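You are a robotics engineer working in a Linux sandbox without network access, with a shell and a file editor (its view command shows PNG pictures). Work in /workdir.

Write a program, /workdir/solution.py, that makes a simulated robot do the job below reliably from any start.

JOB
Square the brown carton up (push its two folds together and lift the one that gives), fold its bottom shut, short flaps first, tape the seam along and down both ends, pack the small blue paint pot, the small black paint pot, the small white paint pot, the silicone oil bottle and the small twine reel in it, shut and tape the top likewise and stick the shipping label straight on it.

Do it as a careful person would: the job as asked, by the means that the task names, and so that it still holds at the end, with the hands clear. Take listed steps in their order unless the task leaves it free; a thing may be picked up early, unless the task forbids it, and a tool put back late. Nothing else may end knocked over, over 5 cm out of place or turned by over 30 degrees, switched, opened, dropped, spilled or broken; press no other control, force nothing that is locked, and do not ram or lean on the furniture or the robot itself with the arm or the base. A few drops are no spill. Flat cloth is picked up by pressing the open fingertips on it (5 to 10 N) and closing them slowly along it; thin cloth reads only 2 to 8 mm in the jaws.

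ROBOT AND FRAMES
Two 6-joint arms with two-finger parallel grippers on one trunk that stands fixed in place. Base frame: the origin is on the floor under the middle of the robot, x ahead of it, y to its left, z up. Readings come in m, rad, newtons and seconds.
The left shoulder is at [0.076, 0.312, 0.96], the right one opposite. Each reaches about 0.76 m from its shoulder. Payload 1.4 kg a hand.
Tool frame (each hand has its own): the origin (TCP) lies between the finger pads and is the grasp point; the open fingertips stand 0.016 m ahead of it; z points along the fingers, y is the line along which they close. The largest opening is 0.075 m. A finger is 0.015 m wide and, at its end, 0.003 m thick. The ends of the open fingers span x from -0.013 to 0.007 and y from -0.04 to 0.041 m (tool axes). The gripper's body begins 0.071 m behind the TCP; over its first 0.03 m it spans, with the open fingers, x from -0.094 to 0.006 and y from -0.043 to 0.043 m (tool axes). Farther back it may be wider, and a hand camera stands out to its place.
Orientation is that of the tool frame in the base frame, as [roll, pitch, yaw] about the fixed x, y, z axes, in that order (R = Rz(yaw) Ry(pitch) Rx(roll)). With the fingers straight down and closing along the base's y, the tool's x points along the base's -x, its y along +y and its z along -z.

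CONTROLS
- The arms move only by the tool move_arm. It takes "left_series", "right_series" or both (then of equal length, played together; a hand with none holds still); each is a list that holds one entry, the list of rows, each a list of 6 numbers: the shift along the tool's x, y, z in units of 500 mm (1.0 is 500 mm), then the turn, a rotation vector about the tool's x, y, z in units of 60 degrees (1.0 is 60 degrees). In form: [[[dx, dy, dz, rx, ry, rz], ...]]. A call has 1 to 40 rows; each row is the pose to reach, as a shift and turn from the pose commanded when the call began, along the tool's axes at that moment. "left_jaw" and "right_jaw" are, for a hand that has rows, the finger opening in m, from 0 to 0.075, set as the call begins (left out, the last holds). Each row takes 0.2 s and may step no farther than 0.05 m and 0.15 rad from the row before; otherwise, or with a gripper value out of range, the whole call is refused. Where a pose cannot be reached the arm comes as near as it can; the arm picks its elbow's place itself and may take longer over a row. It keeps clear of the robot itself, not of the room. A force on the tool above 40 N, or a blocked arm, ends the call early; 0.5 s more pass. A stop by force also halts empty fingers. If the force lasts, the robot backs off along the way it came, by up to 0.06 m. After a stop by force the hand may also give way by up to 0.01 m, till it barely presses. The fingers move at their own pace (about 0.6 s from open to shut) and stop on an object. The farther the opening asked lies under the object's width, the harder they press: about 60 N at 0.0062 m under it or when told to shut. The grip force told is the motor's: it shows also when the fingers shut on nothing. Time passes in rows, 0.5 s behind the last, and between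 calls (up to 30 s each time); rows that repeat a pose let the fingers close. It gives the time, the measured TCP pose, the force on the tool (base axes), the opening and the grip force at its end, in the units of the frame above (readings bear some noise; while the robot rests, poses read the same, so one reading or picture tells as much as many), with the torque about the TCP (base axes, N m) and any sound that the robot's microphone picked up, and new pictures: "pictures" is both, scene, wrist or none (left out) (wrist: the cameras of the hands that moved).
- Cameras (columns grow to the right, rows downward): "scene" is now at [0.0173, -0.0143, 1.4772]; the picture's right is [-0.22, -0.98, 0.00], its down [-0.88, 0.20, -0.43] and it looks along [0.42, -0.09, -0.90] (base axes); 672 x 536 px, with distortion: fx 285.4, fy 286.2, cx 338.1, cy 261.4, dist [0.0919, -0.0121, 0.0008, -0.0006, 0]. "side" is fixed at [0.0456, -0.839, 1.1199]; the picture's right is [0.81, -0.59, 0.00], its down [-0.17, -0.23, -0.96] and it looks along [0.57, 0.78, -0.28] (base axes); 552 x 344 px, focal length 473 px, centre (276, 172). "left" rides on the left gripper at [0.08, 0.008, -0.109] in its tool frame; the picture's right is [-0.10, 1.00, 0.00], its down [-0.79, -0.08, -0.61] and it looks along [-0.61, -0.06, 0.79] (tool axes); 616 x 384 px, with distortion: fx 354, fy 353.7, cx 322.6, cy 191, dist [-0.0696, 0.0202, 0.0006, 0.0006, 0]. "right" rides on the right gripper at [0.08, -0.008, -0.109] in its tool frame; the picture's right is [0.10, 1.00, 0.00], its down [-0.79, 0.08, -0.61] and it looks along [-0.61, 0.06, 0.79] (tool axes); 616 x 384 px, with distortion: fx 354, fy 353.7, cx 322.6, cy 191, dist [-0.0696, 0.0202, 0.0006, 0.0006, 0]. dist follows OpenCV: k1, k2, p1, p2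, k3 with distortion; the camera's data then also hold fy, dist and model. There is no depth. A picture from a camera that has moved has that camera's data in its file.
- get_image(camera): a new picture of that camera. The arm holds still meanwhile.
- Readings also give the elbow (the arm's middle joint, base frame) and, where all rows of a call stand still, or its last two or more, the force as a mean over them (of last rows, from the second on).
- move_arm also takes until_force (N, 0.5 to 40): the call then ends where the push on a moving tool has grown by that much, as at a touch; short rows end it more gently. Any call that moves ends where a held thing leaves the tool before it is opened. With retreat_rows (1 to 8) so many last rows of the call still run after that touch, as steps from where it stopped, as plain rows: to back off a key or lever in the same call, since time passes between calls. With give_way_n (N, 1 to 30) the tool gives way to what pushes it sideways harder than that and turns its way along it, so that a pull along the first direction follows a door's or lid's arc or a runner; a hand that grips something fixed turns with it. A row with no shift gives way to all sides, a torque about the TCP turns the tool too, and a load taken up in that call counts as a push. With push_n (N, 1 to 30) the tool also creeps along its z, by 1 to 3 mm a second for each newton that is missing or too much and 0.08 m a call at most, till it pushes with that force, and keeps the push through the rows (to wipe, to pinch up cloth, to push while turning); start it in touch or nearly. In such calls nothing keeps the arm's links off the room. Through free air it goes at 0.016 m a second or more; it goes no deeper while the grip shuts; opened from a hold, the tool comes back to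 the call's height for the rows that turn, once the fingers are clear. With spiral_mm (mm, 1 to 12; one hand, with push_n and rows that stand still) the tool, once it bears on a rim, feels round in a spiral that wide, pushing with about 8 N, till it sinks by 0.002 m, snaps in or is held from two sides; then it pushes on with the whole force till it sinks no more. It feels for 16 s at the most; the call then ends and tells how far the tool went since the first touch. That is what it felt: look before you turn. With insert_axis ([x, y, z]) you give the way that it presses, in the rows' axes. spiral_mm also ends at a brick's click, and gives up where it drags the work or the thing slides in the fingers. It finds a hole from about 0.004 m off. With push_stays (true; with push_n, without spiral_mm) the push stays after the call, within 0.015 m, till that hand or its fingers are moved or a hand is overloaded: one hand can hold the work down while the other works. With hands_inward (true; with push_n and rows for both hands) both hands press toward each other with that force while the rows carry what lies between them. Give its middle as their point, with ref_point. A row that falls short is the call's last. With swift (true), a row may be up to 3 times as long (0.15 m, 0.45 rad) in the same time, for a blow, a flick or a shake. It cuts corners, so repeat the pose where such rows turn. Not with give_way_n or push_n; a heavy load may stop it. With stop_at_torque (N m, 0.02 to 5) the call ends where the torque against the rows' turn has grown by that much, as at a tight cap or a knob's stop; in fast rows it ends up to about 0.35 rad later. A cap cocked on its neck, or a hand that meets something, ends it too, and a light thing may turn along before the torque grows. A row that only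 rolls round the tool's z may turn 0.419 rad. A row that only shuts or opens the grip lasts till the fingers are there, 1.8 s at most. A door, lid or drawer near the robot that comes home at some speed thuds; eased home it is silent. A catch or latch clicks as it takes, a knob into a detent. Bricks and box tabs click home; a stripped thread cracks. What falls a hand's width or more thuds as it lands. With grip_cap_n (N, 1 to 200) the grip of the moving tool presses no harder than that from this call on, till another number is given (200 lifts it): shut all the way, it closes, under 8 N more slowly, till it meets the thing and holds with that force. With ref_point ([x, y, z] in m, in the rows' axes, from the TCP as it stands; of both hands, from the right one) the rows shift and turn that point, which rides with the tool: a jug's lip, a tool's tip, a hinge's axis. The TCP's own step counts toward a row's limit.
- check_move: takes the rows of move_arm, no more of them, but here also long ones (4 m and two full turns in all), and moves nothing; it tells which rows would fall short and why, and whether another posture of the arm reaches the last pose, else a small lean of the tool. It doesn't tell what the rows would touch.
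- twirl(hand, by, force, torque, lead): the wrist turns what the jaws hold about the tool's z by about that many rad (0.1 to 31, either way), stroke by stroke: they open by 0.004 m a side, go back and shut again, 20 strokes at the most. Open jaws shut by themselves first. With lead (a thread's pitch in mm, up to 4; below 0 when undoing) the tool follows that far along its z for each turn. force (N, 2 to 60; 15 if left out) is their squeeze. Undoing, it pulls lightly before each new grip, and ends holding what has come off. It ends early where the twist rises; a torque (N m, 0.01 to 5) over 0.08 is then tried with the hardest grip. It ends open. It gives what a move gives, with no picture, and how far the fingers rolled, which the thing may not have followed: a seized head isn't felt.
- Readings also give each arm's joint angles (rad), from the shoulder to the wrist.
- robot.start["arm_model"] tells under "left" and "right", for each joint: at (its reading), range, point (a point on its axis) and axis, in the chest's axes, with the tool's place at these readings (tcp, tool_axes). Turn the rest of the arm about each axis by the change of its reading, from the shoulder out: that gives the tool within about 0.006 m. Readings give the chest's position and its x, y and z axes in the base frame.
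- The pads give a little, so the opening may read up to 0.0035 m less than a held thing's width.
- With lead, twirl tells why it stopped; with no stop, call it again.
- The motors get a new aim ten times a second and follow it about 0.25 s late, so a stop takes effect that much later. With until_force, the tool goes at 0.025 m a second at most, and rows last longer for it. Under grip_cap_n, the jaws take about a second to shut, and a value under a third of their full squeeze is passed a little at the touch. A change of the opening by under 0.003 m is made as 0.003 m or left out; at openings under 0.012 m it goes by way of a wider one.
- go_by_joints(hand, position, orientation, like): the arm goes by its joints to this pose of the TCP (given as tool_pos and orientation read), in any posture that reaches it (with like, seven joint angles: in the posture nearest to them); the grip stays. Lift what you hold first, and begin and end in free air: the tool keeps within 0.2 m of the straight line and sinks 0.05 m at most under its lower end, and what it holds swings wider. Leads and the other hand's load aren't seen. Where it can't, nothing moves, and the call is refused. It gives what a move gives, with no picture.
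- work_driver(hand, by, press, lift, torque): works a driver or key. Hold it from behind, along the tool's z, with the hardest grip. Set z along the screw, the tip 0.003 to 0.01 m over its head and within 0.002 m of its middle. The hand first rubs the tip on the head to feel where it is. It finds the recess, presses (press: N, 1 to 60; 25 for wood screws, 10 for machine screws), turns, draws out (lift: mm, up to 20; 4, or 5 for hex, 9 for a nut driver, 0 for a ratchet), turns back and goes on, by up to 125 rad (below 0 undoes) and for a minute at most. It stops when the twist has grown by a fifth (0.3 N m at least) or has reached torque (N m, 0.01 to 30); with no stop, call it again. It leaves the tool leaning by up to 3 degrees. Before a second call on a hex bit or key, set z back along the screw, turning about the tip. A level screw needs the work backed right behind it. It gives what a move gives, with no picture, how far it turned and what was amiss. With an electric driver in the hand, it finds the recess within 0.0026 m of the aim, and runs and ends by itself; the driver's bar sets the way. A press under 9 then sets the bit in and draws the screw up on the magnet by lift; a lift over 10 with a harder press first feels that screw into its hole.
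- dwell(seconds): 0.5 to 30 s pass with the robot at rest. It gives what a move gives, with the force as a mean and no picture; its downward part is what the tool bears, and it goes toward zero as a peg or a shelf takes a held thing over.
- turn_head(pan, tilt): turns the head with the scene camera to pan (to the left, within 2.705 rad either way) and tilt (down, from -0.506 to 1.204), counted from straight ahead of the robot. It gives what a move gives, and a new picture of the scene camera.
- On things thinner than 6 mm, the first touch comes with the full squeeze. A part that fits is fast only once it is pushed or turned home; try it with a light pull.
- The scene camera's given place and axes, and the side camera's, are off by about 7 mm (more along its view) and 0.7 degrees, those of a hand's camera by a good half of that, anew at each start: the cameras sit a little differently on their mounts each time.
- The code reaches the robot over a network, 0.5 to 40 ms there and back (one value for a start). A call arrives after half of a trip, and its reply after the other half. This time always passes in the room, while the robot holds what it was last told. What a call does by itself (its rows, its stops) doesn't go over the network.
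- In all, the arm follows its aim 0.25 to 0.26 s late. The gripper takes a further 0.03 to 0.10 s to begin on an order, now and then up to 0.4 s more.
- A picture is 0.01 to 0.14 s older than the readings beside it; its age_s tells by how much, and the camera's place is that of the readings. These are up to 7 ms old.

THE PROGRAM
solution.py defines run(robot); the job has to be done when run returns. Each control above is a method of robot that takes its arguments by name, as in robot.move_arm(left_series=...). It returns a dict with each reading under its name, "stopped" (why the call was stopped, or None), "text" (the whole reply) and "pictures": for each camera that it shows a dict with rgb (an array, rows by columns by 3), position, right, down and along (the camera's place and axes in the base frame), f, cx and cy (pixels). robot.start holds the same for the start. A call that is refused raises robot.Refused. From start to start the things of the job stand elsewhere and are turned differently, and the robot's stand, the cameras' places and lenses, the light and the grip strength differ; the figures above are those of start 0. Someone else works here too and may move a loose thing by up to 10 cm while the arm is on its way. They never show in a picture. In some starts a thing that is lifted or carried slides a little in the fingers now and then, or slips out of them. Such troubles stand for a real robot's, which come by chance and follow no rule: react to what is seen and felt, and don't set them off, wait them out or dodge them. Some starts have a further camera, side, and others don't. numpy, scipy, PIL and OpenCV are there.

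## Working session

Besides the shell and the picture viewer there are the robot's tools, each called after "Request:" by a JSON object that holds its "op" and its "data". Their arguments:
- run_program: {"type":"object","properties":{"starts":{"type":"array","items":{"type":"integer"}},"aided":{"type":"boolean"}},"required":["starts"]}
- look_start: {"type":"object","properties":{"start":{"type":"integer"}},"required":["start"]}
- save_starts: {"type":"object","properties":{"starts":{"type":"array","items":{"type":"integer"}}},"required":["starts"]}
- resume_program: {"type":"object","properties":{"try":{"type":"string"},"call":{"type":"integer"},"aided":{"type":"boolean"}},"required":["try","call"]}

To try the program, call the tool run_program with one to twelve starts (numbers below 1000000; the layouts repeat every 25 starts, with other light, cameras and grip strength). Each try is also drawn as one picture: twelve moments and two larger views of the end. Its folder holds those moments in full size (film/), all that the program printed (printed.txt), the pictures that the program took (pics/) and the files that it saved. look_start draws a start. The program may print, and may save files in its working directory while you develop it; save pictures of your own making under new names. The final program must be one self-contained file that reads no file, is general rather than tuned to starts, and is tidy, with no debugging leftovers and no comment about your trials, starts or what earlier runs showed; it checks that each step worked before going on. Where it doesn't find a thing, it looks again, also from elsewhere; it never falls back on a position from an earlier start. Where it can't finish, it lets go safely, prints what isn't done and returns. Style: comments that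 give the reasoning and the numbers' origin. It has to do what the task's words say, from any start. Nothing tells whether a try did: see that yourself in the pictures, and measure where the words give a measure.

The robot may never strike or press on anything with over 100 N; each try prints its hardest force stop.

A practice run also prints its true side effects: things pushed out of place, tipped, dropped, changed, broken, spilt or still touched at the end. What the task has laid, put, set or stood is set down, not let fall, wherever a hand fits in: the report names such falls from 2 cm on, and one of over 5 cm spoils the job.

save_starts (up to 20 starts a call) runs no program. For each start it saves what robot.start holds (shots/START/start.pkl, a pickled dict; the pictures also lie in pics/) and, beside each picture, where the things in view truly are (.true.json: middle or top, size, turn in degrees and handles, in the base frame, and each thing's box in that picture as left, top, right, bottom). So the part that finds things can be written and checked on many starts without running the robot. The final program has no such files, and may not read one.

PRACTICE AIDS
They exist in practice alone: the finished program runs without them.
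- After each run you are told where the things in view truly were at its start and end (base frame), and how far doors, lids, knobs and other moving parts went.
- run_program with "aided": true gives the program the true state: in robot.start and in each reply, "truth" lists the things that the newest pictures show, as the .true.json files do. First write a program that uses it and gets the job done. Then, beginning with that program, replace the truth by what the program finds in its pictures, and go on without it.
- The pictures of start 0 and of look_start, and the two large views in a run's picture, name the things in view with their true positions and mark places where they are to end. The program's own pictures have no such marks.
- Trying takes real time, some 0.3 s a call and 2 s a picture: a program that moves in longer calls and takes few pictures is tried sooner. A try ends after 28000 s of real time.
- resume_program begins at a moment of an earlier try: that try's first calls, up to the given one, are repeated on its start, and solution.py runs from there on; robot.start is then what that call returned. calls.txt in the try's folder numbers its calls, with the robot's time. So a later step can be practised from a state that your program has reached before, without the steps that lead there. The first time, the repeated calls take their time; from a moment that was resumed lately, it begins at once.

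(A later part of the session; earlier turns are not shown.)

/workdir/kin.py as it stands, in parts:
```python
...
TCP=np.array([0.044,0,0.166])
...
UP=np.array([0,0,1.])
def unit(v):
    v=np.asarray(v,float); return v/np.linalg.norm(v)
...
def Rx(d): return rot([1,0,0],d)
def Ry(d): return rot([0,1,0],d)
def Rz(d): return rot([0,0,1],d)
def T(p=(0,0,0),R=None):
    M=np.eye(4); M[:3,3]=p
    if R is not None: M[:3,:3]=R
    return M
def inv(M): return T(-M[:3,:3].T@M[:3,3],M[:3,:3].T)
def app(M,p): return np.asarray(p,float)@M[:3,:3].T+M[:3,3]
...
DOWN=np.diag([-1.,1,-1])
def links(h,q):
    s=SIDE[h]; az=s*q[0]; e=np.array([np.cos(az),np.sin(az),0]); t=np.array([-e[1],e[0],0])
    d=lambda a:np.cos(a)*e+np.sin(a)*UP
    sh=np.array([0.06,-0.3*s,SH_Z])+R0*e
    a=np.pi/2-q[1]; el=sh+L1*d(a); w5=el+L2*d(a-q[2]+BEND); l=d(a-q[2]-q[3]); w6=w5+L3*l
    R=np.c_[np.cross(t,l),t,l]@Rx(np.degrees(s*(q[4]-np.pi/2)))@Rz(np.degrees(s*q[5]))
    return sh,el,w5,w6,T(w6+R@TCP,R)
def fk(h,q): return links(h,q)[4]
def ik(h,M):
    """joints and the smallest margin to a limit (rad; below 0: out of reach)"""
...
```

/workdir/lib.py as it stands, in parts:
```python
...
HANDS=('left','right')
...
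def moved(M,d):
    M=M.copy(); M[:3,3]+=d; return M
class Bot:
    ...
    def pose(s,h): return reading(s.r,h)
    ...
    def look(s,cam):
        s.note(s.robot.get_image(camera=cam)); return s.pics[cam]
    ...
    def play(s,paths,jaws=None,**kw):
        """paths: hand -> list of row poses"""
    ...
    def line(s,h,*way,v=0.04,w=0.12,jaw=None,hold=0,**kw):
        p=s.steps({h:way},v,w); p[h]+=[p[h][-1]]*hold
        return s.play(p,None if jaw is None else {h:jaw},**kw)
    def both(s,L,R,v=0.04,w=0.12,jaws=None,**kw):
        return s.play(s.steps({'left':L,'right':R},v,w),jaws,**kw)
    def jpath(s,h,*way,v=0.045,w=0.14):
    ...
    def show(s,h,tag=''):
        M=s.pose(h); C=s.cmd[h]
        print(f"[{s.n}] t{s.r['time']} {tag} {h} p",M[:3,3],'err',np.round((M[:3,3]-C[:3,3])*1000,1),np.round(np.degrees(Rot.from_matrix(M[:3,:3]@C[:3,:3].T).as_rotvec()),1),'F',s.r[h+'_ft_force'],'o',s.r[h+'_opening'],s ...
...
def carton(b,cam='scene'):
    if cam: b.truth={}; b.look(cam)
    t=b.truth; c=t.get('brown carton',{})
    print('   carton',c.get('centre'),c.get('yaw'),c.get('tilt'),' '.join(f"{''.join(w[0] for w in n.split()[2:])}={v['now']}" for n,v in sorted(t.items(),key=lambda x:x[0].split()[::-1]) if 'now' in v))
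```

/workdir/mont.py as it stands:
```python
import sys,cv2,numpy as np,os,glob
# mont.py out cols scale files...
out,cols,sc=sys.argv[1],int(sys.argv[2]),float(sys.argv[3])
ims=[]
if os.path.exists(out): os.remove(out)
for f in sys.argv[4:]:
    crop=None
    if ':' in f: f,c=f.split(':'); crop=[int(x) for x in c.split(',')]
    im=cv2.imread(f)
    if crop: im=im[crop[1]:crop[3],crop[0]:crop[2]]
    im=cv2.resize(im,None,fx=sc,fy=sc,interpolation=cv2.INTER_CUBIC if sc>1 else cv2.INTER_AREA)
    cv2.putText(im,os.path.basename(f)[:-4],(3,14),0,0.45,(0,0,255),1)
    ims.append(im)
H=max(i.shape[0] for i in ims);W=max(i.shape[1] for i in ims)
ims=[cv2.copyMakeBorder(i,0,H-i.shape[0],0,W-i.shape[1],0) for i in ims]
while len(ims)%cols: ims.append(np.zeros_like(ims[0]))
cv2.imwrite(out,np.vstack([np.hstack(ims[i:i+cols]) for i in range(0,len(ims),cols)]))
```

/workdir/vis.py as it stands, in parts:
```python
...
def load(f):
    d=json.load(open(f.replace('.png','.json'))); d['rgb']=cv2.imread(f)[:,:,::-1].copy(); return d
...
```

View /workdir/v/m.png

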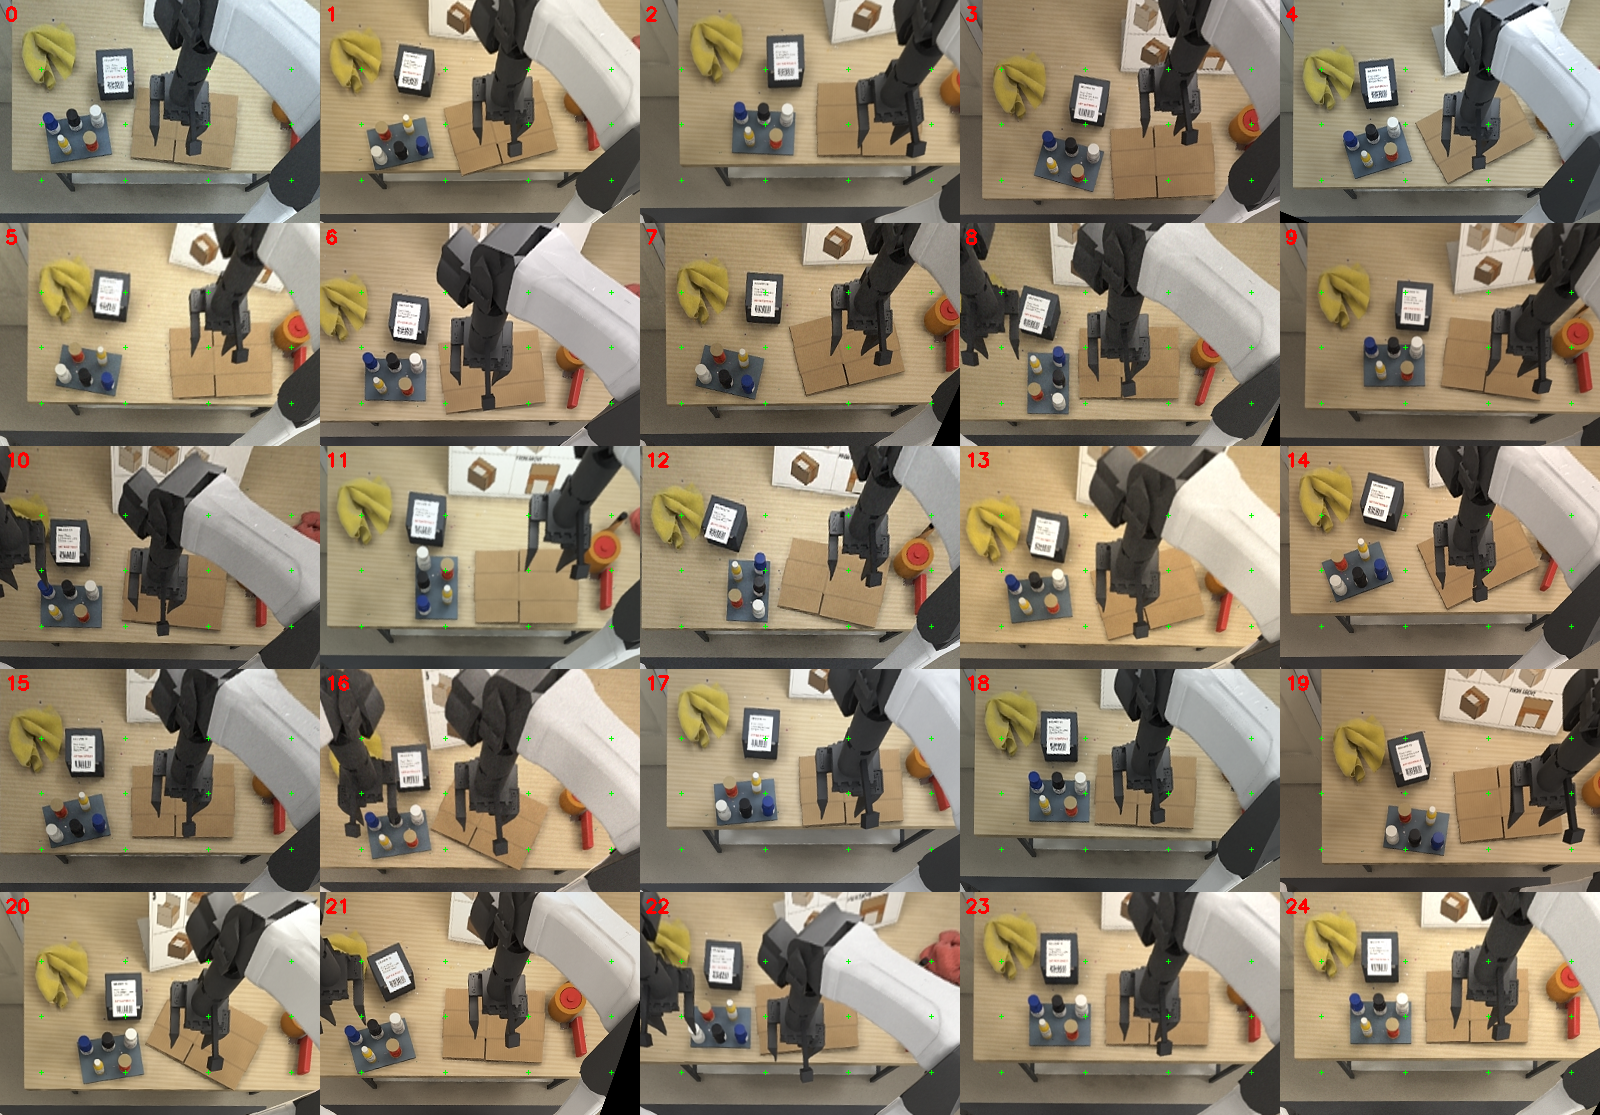

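```bash
cd /workdir; cat >> kin.py <<'E'
def jac(h,q):
    M=fk(h,q); J=np.zeros((6,6))
    for i in range(6):
        d=np.zeros(6); d[i]=1e-5; N=fk(h,q+d)
        J[:3,i]=(N[:3,3]-M[:3,3])/1e-5; J[3:,i]=Rot.from_matrix(N[:3,:3]@M[:3,:3].T).as_rotvec()/1e-5
    return J
E
cat > logs.py <<'E'
import pickle
def read(f):
    out=[]
    with open(f,'rb') as fh:
        while True:
            try: out.append(pickle.load(fh))
            except EOFError: return out
E
python3 - <<'E'
from lib import *
from logs import read
L=read('runs/006_start6/log.pkl')
for e in L[:12]:
  for h in HANDS:
    r=e['r']; q=np.delete(r[h+'_joint angles'],2); qc=ik(h,e['cmd'][h])[0]
    tau=jac(h,q).T@np.r_[r[h+'_ft_force'],r[h+'_wrist_torque']]
    if h=='right' or e['n']<5: print(e['n'],h,(q-qc)*1000,tau)
E
```

```text
1 left [ -5.255 -16.283   7.797   3.22    6.18   -8.073] [-0.038 -0.251 -0.176 -0.005 -0.066  0.008]
1 right [ 0.448 -9.187  1.198  0.6    8.858  3.028] [ 0.359  0.385  0.411  0.159 -0.016  0.026]
2 left [  0.745 -31.192  -6.392 -10.682   1.18   -3.073] [-0.259 -1.424 -0.52   0.028 -0.029 -0.047]
2 right [  0.448 -32.583 -10.42   28.614 -20.142   1.028] [ 0.368 -1.419 -0.251  0.548 -0.245  0.049]
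3 left [  0.745 -50.088  -7.439 -15.739 -12.82   -1.073] [ 0.27  -2.653 -0.878  0.136 -0.234 -0.002]
3 right [  0.448 -44.901 -11.646  41.159 -29.142   1.028] [ 0.153 -2.446 -1.277  0.083 -0.269  0.017]
4 left [ -0.525 -44.645 -12.694 -25.334   7.304   4.713] [ 0.125 -2.068 -1.106 -0.112 -0.136 -0.024]
4 right [-30.753 -22.319 -31.032  12.369  41.646 -22.401] [-1.815 -2.318 -1.514 -0.091  0.548 -0.157]
5 right [ -4.391  14.597   7.39  -15.411  19.697   4.456] [-0.132  0.328  0.006 -0.199  0.146 -0.08 ]
6 right [ -4.927  12.284  17.992 -16.946   7.463   5.783] [-0.401  0.469  0.356  0.03   0.289 -0.086]
7 right [-6.606 18.159  2.02  -4.965  7.906 -9.932] [-0.259  0.216  0.046 -0.132  0.228 -0.087]
8 right [-2.152 14.689 -4.46   2.224 10.538 -3.677] [-0.162 -0.035 -0.101 -0.069  0.068 -0.011]
9 right [-2.114 12.648 -4.087  1.739 13.684 -4.185] [-0.14  -0.204 -0.562 -0.334 -0.067 -0.026]
10 right [ -5.207  10.467 -12.219   9.575  11.849 -13.025] [-0.619 -0.206 -0.475 -0.24   0.142 -0.019]
11 right [ 5.58  -7.805  5.748 -5.945 -1.426  4.504] [0.656 0.394 0.929 0.502 0.044 0.017]
12 right [ 5.603  3.914  7.764 -5.979 -6.105  6.291] [ 0.417  0.028  0.292  0.219 -0.063  0.052]
```

```bash
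cd /workdir; cat > geo.py <<'E'
from kin import *
TABLE=0.74
# height over the TCP, farthest -x, thickness
FINGER=np.array([(-0.016,-0.012,0.003),(0,-0.022,0.007),(0.02,-0.038,0.012),(0.04,-0.058,0.018),(0.05,-0.075,0.023),(0.058,-0.097,0.028),(0.071,-0.097,0.028)])
def hand_points(o):
    P=[]
    for h in (-0.016,-0.008,0,0.01,0.02,0.03,0.04,0.05,0.058,0.071):
        x0=np.interp(h,FINGER[:,0],FINGER[:,1]); t=np.interp(h,FINGER[:,0],FINGER[:,2])
        for x in np.linspace(x0,0.006,2+int(-x0/0.025)):
            for y in (o/2,o/2+t): P+=[(x,y,-h),(x,-y,-h)]
    for x in (-0.088,-0.057,-0.025,0.006):
        for y in (-0.043,0,0.043): P+=[(x,y,-0.073),(x,y,-0.087)]
    for h in (0.105,0.125,0.145):
        for a in np.arange(8)*np.pi/4: P.append((-0.044+0.03*np.cos(a),0.03*np.sin(a),-h))
    P+=[(-0.095,y,-0.108) for y in (-0.015,0.015)]+[(x,0,-0.112) for x in (0.01,0.035,0.06)]
    P+=[(0.086+dx,dy,-0.117+dz) for dx,dz in ((0.017,0),(-0.017,0),(0,0.017),(0,-0.017)) for dy in (-0.02,0.02)]
    return np.array(P)
def arm_balls(h,q):
    sh,el,w5,w6,M=links(h,q); l=unit(w6-w5); t=np.cross(UP,unit((w5-sh)*[1,1,0]+1e-9)); x5=np.cross(t,l)
    B=[(w6,0.036),(w6-0.05*x5,0.036),(w5,0.045),(w5-0.04*x5+0.03*l,0.035)]+[(el+(w5-el)*u,0.05) for u in (0,0.25,0.5,0.75)]+[(sh+(el-sh)*u,0.055) for u in (0.33,0.66)]
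    return np.array([b[0] for b in B]),np.array([b[1] for b in B])
def box(M,size): return (inv(M),np.asarray(size,float)/2)
def distance(P,boxes):
    d=np.full(len(P),9.)
    for I,half in boxes:
        e=np.abs(app(I,P))-half; d=np.minimum(d,np.linalg.norm(np.maximum(e,0),axis=1)+np.minimum(e.max(1),0))
    return d
def clearance(h,M,o,boxes,skip=0.0,q=None):
    P=hand_points(o); P=P[P[:,2]<=0.0161-skip]
    if q is None: q=ik(h,M)[0]
    C,r=arm_balls(h,q)
    return min(distance(app(M,P),boxes).min(),(distance(C,boxes)-r).min())
def aim(head,tilt,roll=0):
    """tool z leans by tilt from straight down toward the compass heading head; roll 0: camera underneath"""
    return Rz(head)@Ry(-tilt)@DOWN@Rz(roll)
E
cat > solution.py <<'E'
import sys; sys.path.insert(0,'/workdir')
from lib import *
from geo import *
def run(robot):
    sys.stdout=open('out.txt','w',buffering=1)
    b=Bot(robot)
    K=T([0.475,-0.122,0.74],Rz(0))
    def tip(p,R): return K@T(p,R)@T([0.003,0,-0.016])
    RL=lambda t:Rx(-t)@Ry(-18)@DOWN
    RR=lambda t:Rx(t)@DOWN
    print(ik('left',tip([0,0.115,0],RL(10))),ik('left',tip([0,0.07,0],RL(28))),ik('right',tip([0,-0.275,0],RR(10))))
    b.play({'left':b.jpath('left',tip([0,0.118,0.12],RL(10))),'right':b.jpath('right',tip([0,-0.275,0.12],RR(10)))},{'left':0,'right':0})
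    b.both([tip([0,0.118,-0.002],RL(10))],[tip([0,-0.275,-0.002],RR(10))],v=0.02,pictures='wrist');b.show('left');b.show('right')
    b.both([tip([0,0.065,-0.004],RL(15))],[tip([0,-0.23,-0.002],RR(15))],v=0.01);b.show('left');b.show('right');carton(b)
    b.look('side')
    for a in (8,20,45,70,90,105):
        sh=-min(a/45,1)*0.04
        y=sh-0.105-0.155*np.cos(np.radians(a))+0.03-min(a/45,1)*0.02; z=0.155*np.sin(np.radians(a))-0.02*min(a/45,1)
        b.both([tip([0,0.065+sh+min(a/45,1)*0.03,-0.004],RL(15+min(a/3,25)))],[tip([0,y,z],RR(15+a/3))],v=0.015);b.show('left');b.show('right');carton(b)
    b.look('side')
    b.line('right',moved(b.cmd['right'],[0,-0.05,0]),v=0.01);b.show('right');carton(b)
    b.line('right',moved(b.cmd['right'],[0,-0.05,0.05]),v=0.01);b.show('right');carton(b)
    robot.dwell(seconds=10); carton(b)
E
```

```text
(no output)
```

Request:
{"op": "run_program", "data": {"starts": [15], "aided": true}}

```text
start 15: the program ran to its end; ended at 28 s after 24 calls; force stops 1, the hardest at 40 N; side effects: pk carton is still touched; picture: runs/007_start15/film.png
truly, at the start (base frame, m): brown carton middle [0.475, -0.122, 0.742], turned -90.0 degrees; small blue paint pot middle [0.383, 0.095, 0.776], turned 95.0 degrees; brown carton inside top [0.43, -0.122, 0.821], turned -90.0 degrees; small black paint pot middle [0.366, 0.171, 0.776], turned 103.0 degrees; small white paint pot middle [0.349, 0.247, 0.776], turned 111.0 degrees; silicone oil bottle middle [0.454, 0.144, 0.783], turned 103.0 degrees; small twine reel middle [0.434, 0.232, 0.772], turned -77.0 degrees; shipping label middle [0.589, 0.14, 0.815], turned -90.0 degrees; brown carton left bottom flap middle [0.389, -0.094, 0.748], turned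 to 0.0 degrees (shut 90.0, open 0.0); brown carton front bottom flap middle [0.385, -0.122, 0.742], turned to 0.0 degrees (shut 90.0, open 0.0); brown carton left wall middle [0.475, -0.094, 0.748], turned to 2.0 degrees (shut 90.0, open 0.0); brown carton back bottom flap middle [0.385, -0.277, 0.751], turned to 0.0 degrees (shut 90.0, open 0.0); brown carton right bottom flap middle [0.389, -0.305, 0.744], turned to -0.0 degrees (shut 90.0, open 0.0); brown carton back wall middle [0.475, -0.277, 0.751], turned to 178.0 degrees (shut 90.0, open 0.0); brown carton right wall middle [0.475, -0.305, 0.744], turned to 2.0 degrees (shut 90.0, open 0.0); brown carton left top flap middle [0.561, -0.094, 0.748], turned to 0.0 degrees (shut 90.0, open 0.0)
truly, at the end (base frame, m): brown carton middle [0.478, -0.16, 0.742], turned -92.0 degrees; small blue paint pot middle [0.383, 0.095, 0.776], turned 95.0 degrees; brown carton inside top [0.433, -0.159, 0.821], turned -92.0 degrees; small black paint pot middle [0.366, 0.171, 0.776], turned 103.0 degrees; small white paint pot middle [0.349, 0.247, 0.776], turned 111.0 degrees; silicone oil bottle middle [0.454, 0.144, 0.783], turned 103.0 degrees; small twine reel middle [0.434, 0.232, 0.772], turned -77.0 degrees; shipping label middle [0.589, 0.14, 0.815], turned -90.0 degrees; brown carton left wall middle [0.479, -0.133, 0.748], turned to 2.0 degrees (shut 90.0, open 0.0); brown carton left bottom flap middle [0.392, -0.13, 0.748], turned to 0.1 degrees (shut 90.0, open 0.0); brown carton left top flap middle [0.565, -0.136, 0.748], turned to 0.1 degrees (shut 90.0, open 0.0); brown carton back wall middle [0.472, -0.315, 0.751], turned to 178.0 degrees (shut 90.0, open 0.0); brown carton front bottom flap middle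 [0.388, -0.157, 0.742], turned to 0.0 degrees (shut 90.0, open 0.0); brown carton front top flap middle [0.568, -0.163, 0.742], turned to 0.0 degrees (shut 90.0, open 0.0); brown carton right wall middle [0.471, -0.343, 0.744], turned to 2.0 degrees (shut 90.0, open 0.0); brown carton back bottom flap middle [0.382, -0.312, 0.751], turned to 0.2 degrees (shut 90.0, open 0.0)
truly, parts that move: brown carton left bottom flap turns from 90 (shut) to 0 (open) degrees: 0 at the start, 0 to 0.1 on the way, 0.1 at the end; brown carton front bottom flap turns from 90 (shut) to 0 (open) degrees: 0 at the start, 0 to 0 on the way, 0 at the end; brown carton left wall turns from 90 (shut) to 0 (open) degrees: 2 at the start, 2 to 2 on the way, 2 at the end; brown carton back bottom flap turns from 90 (shut) to 0 (open) degrees: 0 at the start, 0 to 0.2 on the way, 0.2 at the end; brown carton right bottom flap turns from 90 (shut) to 0 (open) degrees: -0 at the start, -0 to -0 on the way, -0 at the end; brown carton back wall turns from 90 (shut) to 0 (open) degrees: 178 at the start, 178 to 178 on the way, 178 at the end; brown carton right wall turns from 90 (shut) to 0 (open) degrees: 2 at the start, 2 to 2 on the way, 2 at the end; brown carton left top flap turns from 90 (shut) to 0 (open) degrees: 0 at the start, 0 to 0.1 on the way, 0.1 at the end
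```

```bash
cd /workdir; head -22 runs/007_start15/out.txt | cut -c1-170; P=runs/007_start15/pics; python3 mont.py v/m.png 2 1.0 $(ls $P/*_right.png | sed -n '2p') $(ls $P/*_left.png | sed -n 2p) $(ls $P/*_side.png | sed -n 2p)  $(ls $P/*_scene.png | sed -n 2p):100,100,672,480
```

```text
(array([0.604, 0.956, 1.35 , 0.479, 1.611, 0.625]), np.float64(0.7241513918217224)) (array([0.587, 0.948, 1.483, 0.169, 1.369, 0.722]), np.float64(0.9146293841374925)) (a
[2] t5.3  left p [ 0.471 -0.004  0.764] err [ 3.5 -2.8 11.6] [-0.7 -0.7 -0. ] F [-1.6, 0.8, 4.6] o 0.0 38.2 
[2] t5.3  right p [ 0.475 -0.402  0.761] err [ 2.8 -1.7  7.4] [-0.8 -0.7 -0.4] F [0.4, 0.6, 0.4] o 0.0 38.2 
[3] t7.0  left p [ 0.472 -0.023  0.763] err [ 5.2 30.4 13.6] [4.5 0.3 1.5] F [-1.8, 7.6, 7.0] o 0.0 37.8 
[3] t7.0  right p [ 0.475 -0.378  0.758] err [  2.9 -21.9   4.6] [-3.4 -0.6 -0.1] F [1.2, -5.2, 2.9] o 0.0 38.0 
   carton [0.476, -0.114, 0.742] -90.0 0 lbf=0.0 rbf=-0.0 ltf=0.0 rtf=-0.0 bw=178.0 lw=2.0 rw=2.0
[4] t8.0  left p [ 0.473 -0.023  0.764] err [ 5.5 31.6 14.1] [6.3 0.5 1.5] F [-0.7, 7.7, 11.2] o 0.0 38.7 
[4] t8.0  right p [ 0.469 -0.379  0.765] err [ -2.9 -12.8  -8.2] [-3.5  0.5 -0. ] F [-2.3, -1.1, -0.3] o 0.0 38.5 
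   carton [0.474, -0.114, 0.744] -91.0 1 bbf=0.0 lbf=0.0 rbf=-0.0 ltf=0.0 rtf=-0.0 bw=178.0 lw=2.0 rw=2.0
[5] t8.9  left p [ 0.473 -0.022  0.763] err [ 5.9 34.2 14.1] [6.7 0.7 1.7] F [-1.8, 9.3, 11.8] o 0.0 38.6 
[5] t8.9  right p [ 0.469 -0.379  0.79 ] err [-3.5 -3.5 -8.9] [-1.5  0.6  0.2] F [-1.1, -0.3, -0.3] o 0.0 38.2 
   carton [0.474, -0.114, 0.751] -91.0 5 fbf=0.0 lbf=0.0 rbf=-0.0 ltf=0.0 rtf=-0.0 bw=178.0 lw=2.0 rw=2.0
  STOP stopped in row 3 (left hand): the force on the tool passed its limit at 40 N (the readings are from after the stop); the commanded pose is now the measured one
[6] t10.5  left p [ 0.48  -0.033  0.766] err [0. 0. 0.] [0. 0. 0.] F [1.0, -0.5, -0.8] o 0.0 0.2 
[6] t10.5  right p [ 0.472 -0.377  0.844] err [0. 0. 0.] [0. 0. 0.] F [0.4, 0.1, 0.1] o 0.0 38.8 
   carton [0.48, -0.142, 0.742] -93.0 0 lbf=0.1 rbf=-0.0 btf=0.2 ltf=0.1 rtf=-0.0 bw=178.0 lw=2.0 rw=2.0
[7] t12.1  left p [ 0.478 -0.057  0.764] err [10.4  1.4 16.5] [-0.4 -1.6  1.1] F [1.9, -0.3, 3.1] o 0.0 0.4 
[7] t12.1  right p [ 0.472 -0.323  0.871] err [ 0.4 -3.3 -7.5] [-0.4  0.2  0.3] F [-0.5, -0.1, -0.8] o 0.0 38.4 
   carton [0.478, -0.158, 0.742] -92.0 0 bbf=0.2 lbf=0.1 rbf=-0.0 btf=0.2 ltf=0.1 bw=178.0 lw=2.0 rw=2.0
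[8] t13.5  left p [ 0.478 -0.058  0.764] err [10.4 -0.6 17.2] [-0.4 -1.9  0.8] F [0.1, 2.5, 4.1] o 0.0 0.1 
[8] t13.5  right p [ 0.47  -0.27   0.881] err [-1.6 -1.7 -5.7] [-0.4  0.8  0.1] F [-0.6, 0.5, 0.3] o 0.0 38.5 
   carton [0.478, -0.16, 0.742] -92.0 0 bbf=0.2 fbf=0.0 lbf=0.1 ftf=0.0 ltf=0.1 bw=178.0 lw=2.0 rw=2.0
```

View /workdir/v/m.png

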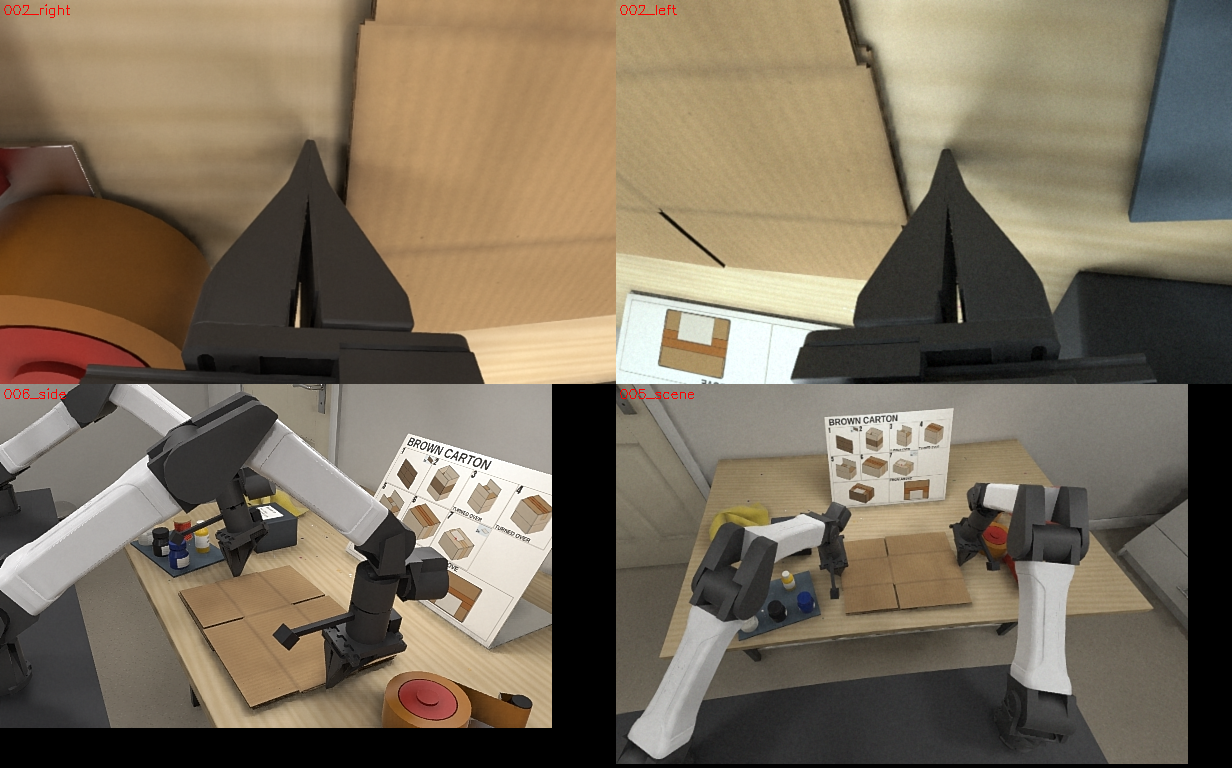

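```bash
cd /workdir; cat > stiff.py <<'E'
from lib import *
from logs import read
import glob,sys
X=[];Y=[]
for f in sorted(glob.glob('runs/*/log.pkl'))[-int(sys.argv[1]):]:
 for e in read(f):
  if e['r']['stopped']: continue
  for h in e['moved']:
    r=e['r']; q=np.delete(r[h+'_joint angles'],2); qc=ik(h,e['cmd'][h])[0]
    X.append(q-qc); Y.append(jac(h,q).T@np.r_[r[h+'_ft_force'],r[h+'_wrist_torque']])
X=np.array(X);Y=np.array(Y)
for j in range(6):
    ok=abs(X[:,j])<0.4
    k=np.polyfit(X[ok,j],Y[ok,j],1); print(j,k,np.std(Y[ok,j]-np.polyval(k,X[ok,j])),X[ok,j].std(),ok.sum())
E
python3 stiff.py 10
cat >> geo.py <<'E'
KP=np.array([80,80,80,10,10,10.])
def pressed(h,M,F,at=(0,0,0)):
    q=ik(h,M)[0]; F=np.asarray(F,float)
    return fk(h,q+jac(h,q).T@np.r_[F,np.cross(M[:3,:3]@np.asarray(at,float),F)]/KP)
E
cat > solution.py <<'E'
import sys; sys.path.insert(0,'/workdir')
from lib import *
from geo import *
def run(robot):
    sys.stdout=open('out.txt','w',buffering=1)
    b=Bot(robot)
    K=T([0.475,-0.122,0.74],Rz(0))
    def tip(p,R): return K@T(p,R)@T([0.003,0,-0.016])
    RL=lambda t:Rx(-t)@Ry(-18)@DOWN
    RR=lambda t:Rx(t)@DOWN
    b.play({'left':b.jpath('left',tip([0,0.118,0.12],RL(20))),'right':b.jpath('right',tip([0,-0.272,0.12],RR(15)))},{'left':0,'right':0})
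    b.both([tip([0,0.118,0.002],RL(20))],[tip([0,-0.272,0.0],RR(15))],v=0.02);b.show('left');b.show('right')
    at=[0,0,0.016]
    for F,z in ((4,0.003),(8,0.006),(10,0.015),(13,0.022),(16,0.026),(20,0.03)):
        b.both([pressed('left',tip([0,0.10,0.005],RL(25)),[0,-F,-3],at)],[pressed('right',tip([0,-0.268,z],RR(20)),[0,F,2],at)],v=0.01,w=0.04);b.show('left');b.show('right');carton(b)
        if b.truth['brown carton left wall']['now']>10: break
    b.look('side')
E
```

```text
0 [85.329  0.079] 0.33271777853325 0.010027473075819698 40
1 [43.524 -0.245] 0.8359785950048547 0.02307383798606818 40
2 [41.225 -0.227] 0.4440976601949331 0.013045679553674297 40
3 [6.173 0.044] 0.33201391139986813 0.03742366415110838 40
4 [10.445 -0.05 ] 0.11738822541563357 0.02316523441125432 40
5 [ 7.287 -0.02 ] 0.0554103686007038 0.01116254105476325 40
```

Request:
{"op": "run_program", "data": {"starts": [15], "aided": true}}

```text
start 15: the program ran to its end; ended at 12 s after 15 calls; force stops 0; side effects: pk carton is still touched; picture: runs/008_start15/film.png
truly, at the start (base frame, m): brown carton middle [0.475, -0.122, 0.742], turned -90.0 degrees; small blue paint pot middle [0.383, 0.095, 0.776], turned 95.0 degrees; brown carton inside top [0.43, -0.122, 0.821], turned -90.0 degrees; small black paint pot middle [0.366, 0.171, 0.776], turned 103.0 degrees; small white paint pot middle [0.349, 0.247, 0.776], turned 111.0 degrees; silicone oil bottle middle [0.454, 0.144, 0.783], turned 103.0 degrees; small twine reel middle [0.434, 0.232, 0.772], turned -77.0 degrees; shipping label middle [0.589, 0.14, 0.815], turned -90.0 degrees; brown carton left bottom flap middle [0.389, -0.094, 0.748], turned to 0.0 degrees (shut 90.0, open 0.0); brown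 carton front bottom flap middle [0.385, -0.122, 0.742], turned to 0.0 degrees (shut 90.0, open 0.0); brown carton left wall middle [0.475, -0.094, 0.748], turned to 2.0 degrees (shut 90.0, open 0.0); brown carton back bottom flap middle [0.385, -0.277, 0.751], turned to 0.0 degrees (shut 90.0, open 0.0); brown carton right bottom flap middle [0.389, -0.305, 0.744], turned to -0.0 degrees (shut 90.0, open 0.0); brown carton back wall middle [0.475, -0.277, 0.751], turned to 178.0 degrees (shut 90.0, open 0.0); brown carton right wall middle [0.475, -0.305, 0.744], turned to 2.0 degrees (shut 90.0, open 0.0); brown carton left top flap middle [0.561, -0.094, 0.748], turned to 0.0 degrees (shut 90.0, open 0.0)
truly, at the end (base frame, m): brown carton middle [0.476, -0.116, 0.742], turned -92.0 degrees; small blue paint pot middle [0.383, 0.095, 0.776], turned 95.0 degrees; brown carton inside top [0.431, -0.115, 0.821], turned -92.0 degrees; small black paint pot middle [0.366, 0.171, 0.776], turned 103.0 degrees; small white paint pot middle [0.349, 0.247, 0.776], turned 111.0 degrees; silicone oil bottle middle [0.454, 0.144, 0.783], turned 103.0 degrees; small twine reel middle [0.434, 0.232, 0.772], turned -77.0 degrees; shipping label middle [0.589, 0.14, 0.815], turned -90.0 degrees; brown carton left wall middle [0.477, -0.089, 0.748], turned to 2.0 degrees (shut 90.0, open 0.0); brown carton right wall middle [0.469, -0.299, 0.744], turned to 2.0 degrees (shut 90.0, open 0.0); brown carton left bottom flap middle [0.39, -0.086, 0.748], turned to 0.0 degrees (shut 90.0, open 0.0); brown carton back wall middle [0.47, -0.271, 0.751], turned to 178.0 degrees (shut 90.0, open 0.0); brown carton right bottom flap middle [0.383, -0.296, 0.744], turned to -0.0 degrees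 (shut 90.0, open 0.0); brown carton left top flap middle [0.563, -0.092, 0.748], turned to 0.0 degrees (shut 90.0, open 0.0); brown carton right top flap middle [0.556, -0.302, 0.744], turned to -0.0 degrees (shut 90.0, open 0.0); brown carton front bottom flap middle [0.386, -0.113, 0.742], turned to -0.0 degrees (shut 90.0, open 0.0)
truly, parts that move: brown carton left bottom flap turns from 90 (shut) to 0 (open) degrees: 0 at the start, 0 to 0 on the way, 0 at the end; brown carton front bottom flap turns from 90 (shut) to 0 (open) degrees: 0 at the start, 0 to 0 on the way, -0 at the end; brown carton left wall turns from 90 (shut) to 0 (open) degrees: 2 at the start, 2 to 6.4 on the way, 2 at the end; brown carton back bottom flap turns from 90 (shut) to 0 (open) degrees: 0 at the start, 0 to 0 on the way, 0 at the end; brown carton right bottom flap turns from 90 (shut) to 0 (open) degrees: -0 at the start, -0 to -0 on the way, -0 at the end; brown carton back wall turns from 90 (shut) to 0 (open) degrees: 178 at the start, 173.6 to 178 on the way, 178 at the end; brown carton right wall turns from 90 (shut) to 0 (open) degrees: 2 at the start, 2 to 6.4 on the way, 2 at the end; brown carton left top flap turns from 90 (shut) to 0 (open) degrees: 0 at the start, 0 to 0 on the way, 0 at the end
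```

```bash
cd /workdir; cat runs/008_start15/out.txt | cut -c1-130
```

```text
[2] t5.1  left p [ 0.472 -0.     0.764] err [ 5.1 -1.2  8.8] [-0.  -1.1  0.2] F [0.5, -0.9, 0.5] o 0.0 38.2 
[2] t5.1  right p [ 0.474 -0.399  0.762] err [ 2.1 -1.3  6.4] [-0.8 -0.5 -0.3] F [-0.4, 0.9, 0.6] o 0.0 38.2 
[3] t6.6  left p [ 0.468 -0.018  0.763] err [ 9.7 12.3  8.3] [ 2.3 -1.3  1.3] F [1.1, 4.4, 5.1] o 0.0 38.6 
[3] t6.6  right p [ 0.47  -0.382  0.767] err [ 1.1 -9.7 -0.2] [-3.  -0.8  0.2] F [-2.2, -1.2, -0.8] o 0.0 38.7 
   carton [0.477, -0.115, 0.742] -91.0 0 lbf=0.0 rbf=-0.0 ltf=0.0 rtf=-0.0 bw=178.0 lw=2.0 rw=2.0
[4] t7.8  left p [ 0.468 -0.019  0.764] err [10.4 33.9 -4.3] [ 6.4 -0.2  3.3] F [-0.6, 7.9, 5.4] o 0.0 37.8 
[4] t7.8  right p [ 0.47  -0.38   0.769] err [  5.2 -29.4  -5.9] [-6.8 -2.   0.6] F [-0.1, -4.6, 0.2] o 0.0 38.4 
   carton [0.477, -0.115, 0.742] -91.0 0 lbf=0.0 rbf=-0.0 ltf=0.0 rtf=-0.0 bw=178.0 lw=2.0 rw=2.0
[5] t8.7  left p [ 0.468 -0.02   0.765] err [ 11.6  44.5 -11. ] [8.5 0.3 4.3] F [-0.2, 10.3, 7.5] o 0.0 38.6 
[5] t8.7  right p [ 0.468 -0.379  0.771] err [  4.9 -39.2 -15.5] [-8.5 -2.3  0.9] F [1.9, -8.9, -1.4] o 0.0 37.7 
   carton [0.476, -0.115, 0.743] -91.0 0 fbf=0.0 lbf=0.0 rbf=-0.0 ltf=0.0 rtf=-0.0 bw=178.0 lw=2.0 rw=2.0
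[6] t9.6  left p [ 0.468 -0.021  0.765] err [ 13.8  59.6 -21.7] [11.5  0.9  6. ] F [1.5, 13.8, 6.1] o 0.0 38.2 
[6] t9.6  right p [ 0.465 -0.378  0.777] err [  4.3 -52.9 -21.1] [-11.   -2.5   1.9] F [-0.6, -9.9, -0.5] o 0.0 38.2 
   carton [0.475, -0.115, 0.743] -92.0 1 fbf=0.0 lbf=0.0 rbf=-0.0 ltf=0.0 rtf=-0.0 bw=176.3 lw=3.7 rw=3.7
[7] t10.5  left p [ 0.469 -0.022  0.766] err [ 17.1  74.4 -32.8] [14.6  1.6  7.9] F [0.2, 14.4, 5.3] o 0.0 38.0 
[7] t10.5  right p [ 0.464 -0.376  0.78 ] err [  5.5 -65.8 -27.2] [-13.7  -3.5   2.4] F [-1.7, -13.7, -0.3] o 0.0 37.9 
   carton [0.474, -0.115, 0.742] -92.0 0 fbf=0.0 lbf=0.0 rbf=-0.0 ltf=0.0 rtf=-0.0 bw=173.6 lw=6.4 rw=6.4
  STOP stopped in row 3 (left hand): the arm was blocked (hand on something outside); the commanded pose is now the measured one
[8] t12.2  left p [ 0.469 -0.018  0.765] err [0. 0. 0.] [0. 0. 0.] F [1.1, 1.1, -0.8] o 0.0 38.3 
[8] t12.2  right p [ 0.465 -0.383  0.787] err [0. 0. 0.] [0. 0. 0.] F [-0.6, 0.4, 0.4] o 0.0 38.5 
   carton [0.476, -0.116, 0.742] -92.0 0 fbf=-0.0 lbf=0.0 rbf=-0.0 ltf=0.0 rtf=-0.0 bw=178.0 lw=2.0 rw=2.0
```

```bash
cd /workdir; cat > solution.py <<'E'
import sys; sys.path.insert(0,'/workdir')
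from lib import *
from geo import *
def run(robot):
    sys.stdout=open('out.txt','w',buffering=1)
    b=Bot(robot)
    K=T([0.475,-0.122,0.74],Rz(0))
    def tip(p,R): return K@T(p,R)@T([0.003,0,-0.016])
    RL=lambda t:Rx(-t)@Ry(-18)@DOWN
    RR=lambda t:Rx(t)@DOWN
    b.play({'left':b.jpath('left',tip([0,0.118,0.12],RL(20))),'right':b.jpath('right',tip([0,-0.272,0.12],RR(15)))},{'left':0,'right':0})
    b.both([tip([0,0.118,0.002],RL(20))],[tip([0,-0.272,0.0],RR(15))],v=0.02);b.show('left');b.show('right')
    at=[0,0,0.016]
    for F,a in ((6,0),(12,4),(12,10),(11,17),(9,25),(7,35),(5,50),(4,70),(4,90),(4,110)):
        R=0.153-0.02*min(a/45,1); c,s=np.cos(np.radians(a)),np.sin(np.radians(a))
        y=-0.105-R*c-0.008*s; z=R*s+0.003
        n=unit([0,0.21+R*c,-R*s])
        if a>30: n=np.array([0,s,-c*0.0])
        b.both([pressed('left',tip([0,0.10,0.005],RL(25+min(a,90)/6)),[0,-F,-3],at)],[pressed('right',tip([0,y,z],RR(20+a/3)),n*F+[0,0,2],at)],v=0.015,w=0.05);b.show('left');b.show('right');carton(b)
    b.look('side')
    b.both([tip([0,0.10,0.005],RL(40))],[moved(b.pose('right'),[0,-0.03,0])],v=0.01);b.show('right');carton(b)
    b.line('right',moved(b.cmd['right'],[0,-0.04,0]),v=0.01);b.show('right');carton(b)
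    b.line('right',moved(b.cmd['right'],[0,-0.04,0.0]),v=0.01);b.show('right');carton(b)
    b.line('right',moved(b.cmd['right'],[0,-0.05,0.0]),v=0.01);b.show('right');carton(b)
    robot.dwell(seconds=10); carton(b)
E
```

```text
(no output)
```

Request:
{"op": "run_program", "data": {"starts": [15], "aided": true}}

```text
start 15: the program ran to its end; ended at 32 s after 33 calls; force stops 1, the hardest at 40 N; side effects: pk carton right is still touched; pk carton back is still touched; pk carton left is still touched; picture: runs/009_start15/film.png
truly, at the start (base frame, m): brown carton middle [0.475, -0.122, 0.742], turned -90.0 degrees; small blue paint pot middle [0.383, 0.095, 0.776], turned 95.0 degrees; brown carton inside top [0.43, -0.122, 0.821], turned -90.0 degrees; small black paint pot middle [0.366, 0.171, 0.776], turned 103.0 degrees; small white paint pot middle [0.349, 0.247, 0.776], turned 111.0 degrees; silicone oil bottle middle [0.454, 0.144, 0.783], turned 103.0 degrees; small twine reel middle [0.434, 0.232, 0.772], turned -77.0 degrees; shipping label middle [0.589, 0.14, 0.815], turned -90.0 degrees; brown carton left bottom flap middle [0.389, -0.094, 0.748], turned to 0.0 degrees (shut 90.0, open 0.0); brown carton front bottom flap middle [0.385, -0.122, 0.742], turned to 0.0 degrees (shut 90.0, open 0.0); brown carton left wall middle [0.475, -0.094, 0.748], turned to 2.0 degrees (shut 90.0, open 0.0); brown carton back bottom flap middle [0.385, -0.277, 0.751], turned to 0.0 degrees (shut 90.0, open 0.0); brown carton right bottom flap middle [0.389, -0.305, 0.744], turned to -0.0 degrees (shut 90.0, open 0.0); brown carton back wall middle [0.475, -0.277, 0.751], turned to 178.0 degrees (shut 90.0, open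 0.0); brown carton right wall middle [0.475, -0.305, 0.744], turned to 2.0 degrees (shut 90.0, open 0.0); brown carton left top flap middle [0.561, -0.094, 0.748], turned to 0.0 degrees (shut 90.0, open 0.0)
truly, at the end (base frame, m): brown carton middle [0.481, -0.114, 0.742], turned -89.0 degrees; small blue paint pot middle [0.383, 0.095, 0.776], turned 95.0 degrees; small black paint pot middle [0.366, 0.171, 0.776], turned 103.0 degrees; small white paint pot middle [0.349, 0.247, 0.776], turned 111.0 degrees; silicone oil bottle middle [0.454, 0.144, 0.783], turned 103.0 degrees; small twine reel middle [0.434, 0.232, 0.772], turned -77.0 degrees; shipping label middle [0.589, 0.14, 0.815], turned -90.0 degrees; brown carton left wall middle [0.479, -0.013, 0.821], turned to 85.6 degrees (shut 90.0, open 0.0); brown carton right wall middle [0.483, -0.227, 0.821], turned to 85.6 degrees (shut 90.0, open 0.0); brown carton left bottom flap middle [0.393, -0.015, 0.821], turned to -0.0 degrees (shut 90.0, open 0.0); brown carton right bottom flap middle [0.397, -0.229, 0.821], turned to -0.0 degrees (shut 90.0, open 0.0); brown carton left top flap middle [0.565, -0.012, 0.821], turned to -0.0 degrees (shut 90.0, open 0.0); brown carton back wall middle [0.481, -0.126, 0.9], turned to 94.4 degrees (shut 90.0, open 0.0); brown carton right top flap middle [0.569, -0.225, 0.821], turned to -0.0 degrees (shut 90.0, open 0.0); brown carton back bottom flap middle [0.391, -0.128, 0.9], turned to 0.0 degrees (shut 90.0, open 0.0); brown carton front bottom flap middle [0.391, -0.116, 0.742], turned to 0.3 degrees (shut 90.0, open 0.0)
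truly, parts that move: brown carton left bottom flap turns from 90 (shut) to 0 (open) degrees: 0 at the start, 0 to 0 on the way, -0 at the end; brown carton front bottom flap turns from 90 (shut) to 0 (open) degrees: 0 at the start, 0 to 0.3 on the way, 0.3 at the end; brown carton left wall turns from 90 (shut) to 0 (open) degrees: 2 at the start, 2 to 109.6 on the way, 85.6 at the end; brown carton back bottom flap turns from 90 (shut) to 0 (open) degrees: 0 at the start, 0 to 0 on the way, 0 at the end; brown carton right bottom flap turns from 90 (shut) to 0 (open) degrees: -0 at the start, -0 to -0 on the way, -0 at the end; brown carton back wall turns from 90 (shut) to 0 (open) degrees: 178 at the start, 70.4 to 178 on the way, 94.4 at the end; brown carton right wall turns from 90 (shut) to 0 (open) degrees: 2 at the start, 2 to 109.6 on the way, 85.6 at the end; brown carton left top flap turns from 90 (shut) to 0 (open) degrees: 0 at the start, 0 to 0 on the way, -0 at the end
```

```bash
cd /workdir; cat $(ls -d runs/* | tail -1)/out.txt | cut -c1-130 | grep -v " left p"
```

```text
[2] t5.1  right p [ 0.474 -0.399  0.762] err [ 2.1 -1.3  6.4] [-0.8 -0.5 -0.3] F [-0.4, 0.9, 0.6] o 0.0 38.2 
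[3] t6.6  right p [ 0.471 -0.38   0.765] err [  3.3 -28.3  -4.1] [-6.9 -1.7  0.7] F [-1.2, -4.8, -0.9] o 0.0 38.6 
   carton [0.476, -0.115, 0.742] -91.0 0 lbf=0.0 rbf=-0.0 ltf=0.0 rtf=-0.0 bw=178.0 lw=2.0 rw=2.0
[4] t7.8  right p [ 0.469 -0.378  0.772] err [  7.7 -58.2 -15.5] [-13.   -3.4   1.8] F [-0.3, -10.0, -0.7] o 0.0 39.0 
   carton [0.475, -0.115, 0.744] -91.0 1 lbf=0.0 rbf=-0.0 ltf=0.0 rtf=-0.0 bw=178.0 lw=2.0 rw=2.0
[5] t8.5  right p [ 0.468 -0.378  0.78 ] err [  5.5 -60.1 -22.9] [-13.2  -3.1   1.7] F [-1.7, -11.0, -1.0] o 0.0 37.6 
   carton [0.475, -0.115, 0.746] -91.0 2 lbf=0.0 rbf=-0.0 ltf=0.0 rtf=-0.0 bw=178.0 lw=2.0 rw=2.0
[6] t9.2  right p [ 0.468 -0.378  0.79 ] err [  3.8 -58.4 -26.8] [-12.8  -2.3   1.7] F [-0.3, -11.4, -0.2] o 0.0 37.8 
   carton [0.474, -0.115, 0.749] -91.0 4 fbf=0.0 lbf=0.0 rbf=-0.0 ltf=0.0 rtf=-0.0 bw=177.9 lw=2.1 rw=2.1
[7] t10.0  right p [ 0.467 -0.377  0.807] err [  1.3 -54.6 -24.1] [-11.7  -1.7   1.5] F [-0.9, -9.5, -0.4] o 0.0 38.3 
   carton [0.474, -0.115, 0.754] -91.0 7 fbf=0.0 lbf=0.0 rbf=-0.0 ltf=0.0 rtf=-0.0 bw=177.9 lw=2.1 rw=2.1
[8] t10.9  right p [ 0.467 -0.374  0.829] err [ -2.2 -43.5 -19.4] [-9.7 -0.4  0.8] F [-2.0, -7.3, 0.5] o 0.0 38.5 
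   carton [0.474, -0.114, 0.76] -91.0 10 fbf=0.0 lbf=0.0 rbf=-0.0 ltf=0.0 rtf=-0.0 bw=177.9 lw=2.1 rw=2.1
[9] t12.0  right p [ 0.471 -0.367  0.851] err [  1.  -59.6 -20.2] [-12.3  -2.2   0.8] F [-0.6, -11.0, 1.7] o 0.0 38.2 
   carton [0.476, -0.112, 0.766] -91.0 14 fbf=0.0 lbf=0.0 rbf=-0.0 ltf=0.0 rtf=-0.0 bw=177.9 lw=2.1 rw=2.1
[10] t13.2  right p [ 0.477 -0.355  0.874] err [  7.4 -82.4 -20. ] [-16.2  -5.3   0.2] F [1.7, -16.3, 4.9] o 0.0 37.7 
   carton [0.478, -0.105, 0.773] -90.0 17 fbf=0.0 lbf=0.0 rbf=-0.0 ltf=0.0 rtf=-0.0 bw=177.9 lw=2.1 rw=2.1
  STOP stopped in row 3 (right hand): the force on the tool passed its limit at 40 N (the readings are from after the stop); the c
[11] t14.5  right p [ 0.484 -0.319  0.888] err [0. 0. 0.] [0. 0. 0.] F [0.5, -1.1, 0.5] o 0.0 38.5 
   carton [0.482, -0.102, 0.745] -89.0 2 bbf=-0.0 lbf=-0.0 rbf=-0.0 ltf=-0.0 rtf=-0.0 bw=132.3 lw=47.7 rw=47.7
[12] t16.8  right p [ 0.475 -0.187  0.909] err [ 5.3  0.3 16.7] [ 3.1 -0.3 -1.6] F [1.0, -3.0, 2.8] o 0.0 38.2 
   carton [0.481, -0.112, 0.744] -89.0 1 bbf=-0.0 lbf=-0.0 rbf=-0.0 ltf=-0.0 rtf=-0.0 bw=70.5 lw=109.5 rw=109.5
[13] t18.2  right p [ 0.475 -0.21   0.914] err [-0.6  6.9  4.8] [ 2.4  1.5 -0.6] F [-3.5, 1.2, 0.9] o 0.0 37.8 
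   carton [0.481, -0.114, 0.742] -89.0 0 bbf=-0.0 lbf=-0.0 rbf=-0.0 ltf=-0.0 rtf=-0.0 bw=78.9 lw=101.1 rw=101.1
[14] t19.7  right p [ 0.476 -0.247  0.916] err [0.8 9.9 6.9] [ 3.1  0.7 -1.5] F [-0.5, -0.1, 3.1] o 0.0 37.8 
   carton [0.481, -0.114, 0.742] -89.0 0 bbf=-0.0 lbf=-0.0 rbf=-0.0 ltf=-0.0 rtf=-0.0 bw=92.7 lw=87.3 rw=87.3
  SHORT right hand out of reach, approached as far as the arm can row 1 (row 1: joint 4 at its end (1 is at the shoulder); short b
[15] t20.4  right p [ 0.476 -0.248  0.916] err [0. 0. 0.] [0. 0. 0.] F [-1.1, 1.0, 1.9] o 0.0 37.6 
   carton [0.481, -0.114, 0.742] -89.0 0 bbf=-0.0 lbf=-0.0 rbf=-0.0 ltf=-0.0 rtf=-0.0 bw=92.7 lw=87.3 rw=87.3
  SHORT right hand out of reach, approached as far as the arm can row 1 (row 1: joint 4 at its end (1 is at the shoulder); short b
[16] t21.2  right p [ 0.476 -0.251  0.915] err [0. 0. 0.] [0. 0. 0.] F [-0.8, 1.0, 1.3] o 0.0 38.2 
   carton [0.481, -0.114, 0.742] -89.0 0 bbf=-0.0 lbf=-0.0 rbf=-0.0 ltf=-0.0 rtf=-0.0 bw=94.3 lw=85.7 rw=85.7
   carton [0.481, -0.114, 0.742] -89.0 0 bbf=0.0 lbf=-0.0 rbf=-0.0 ltf=-0.0 rtf=-0.0 bw=94.4 lw=85.6 rw=85.6
```

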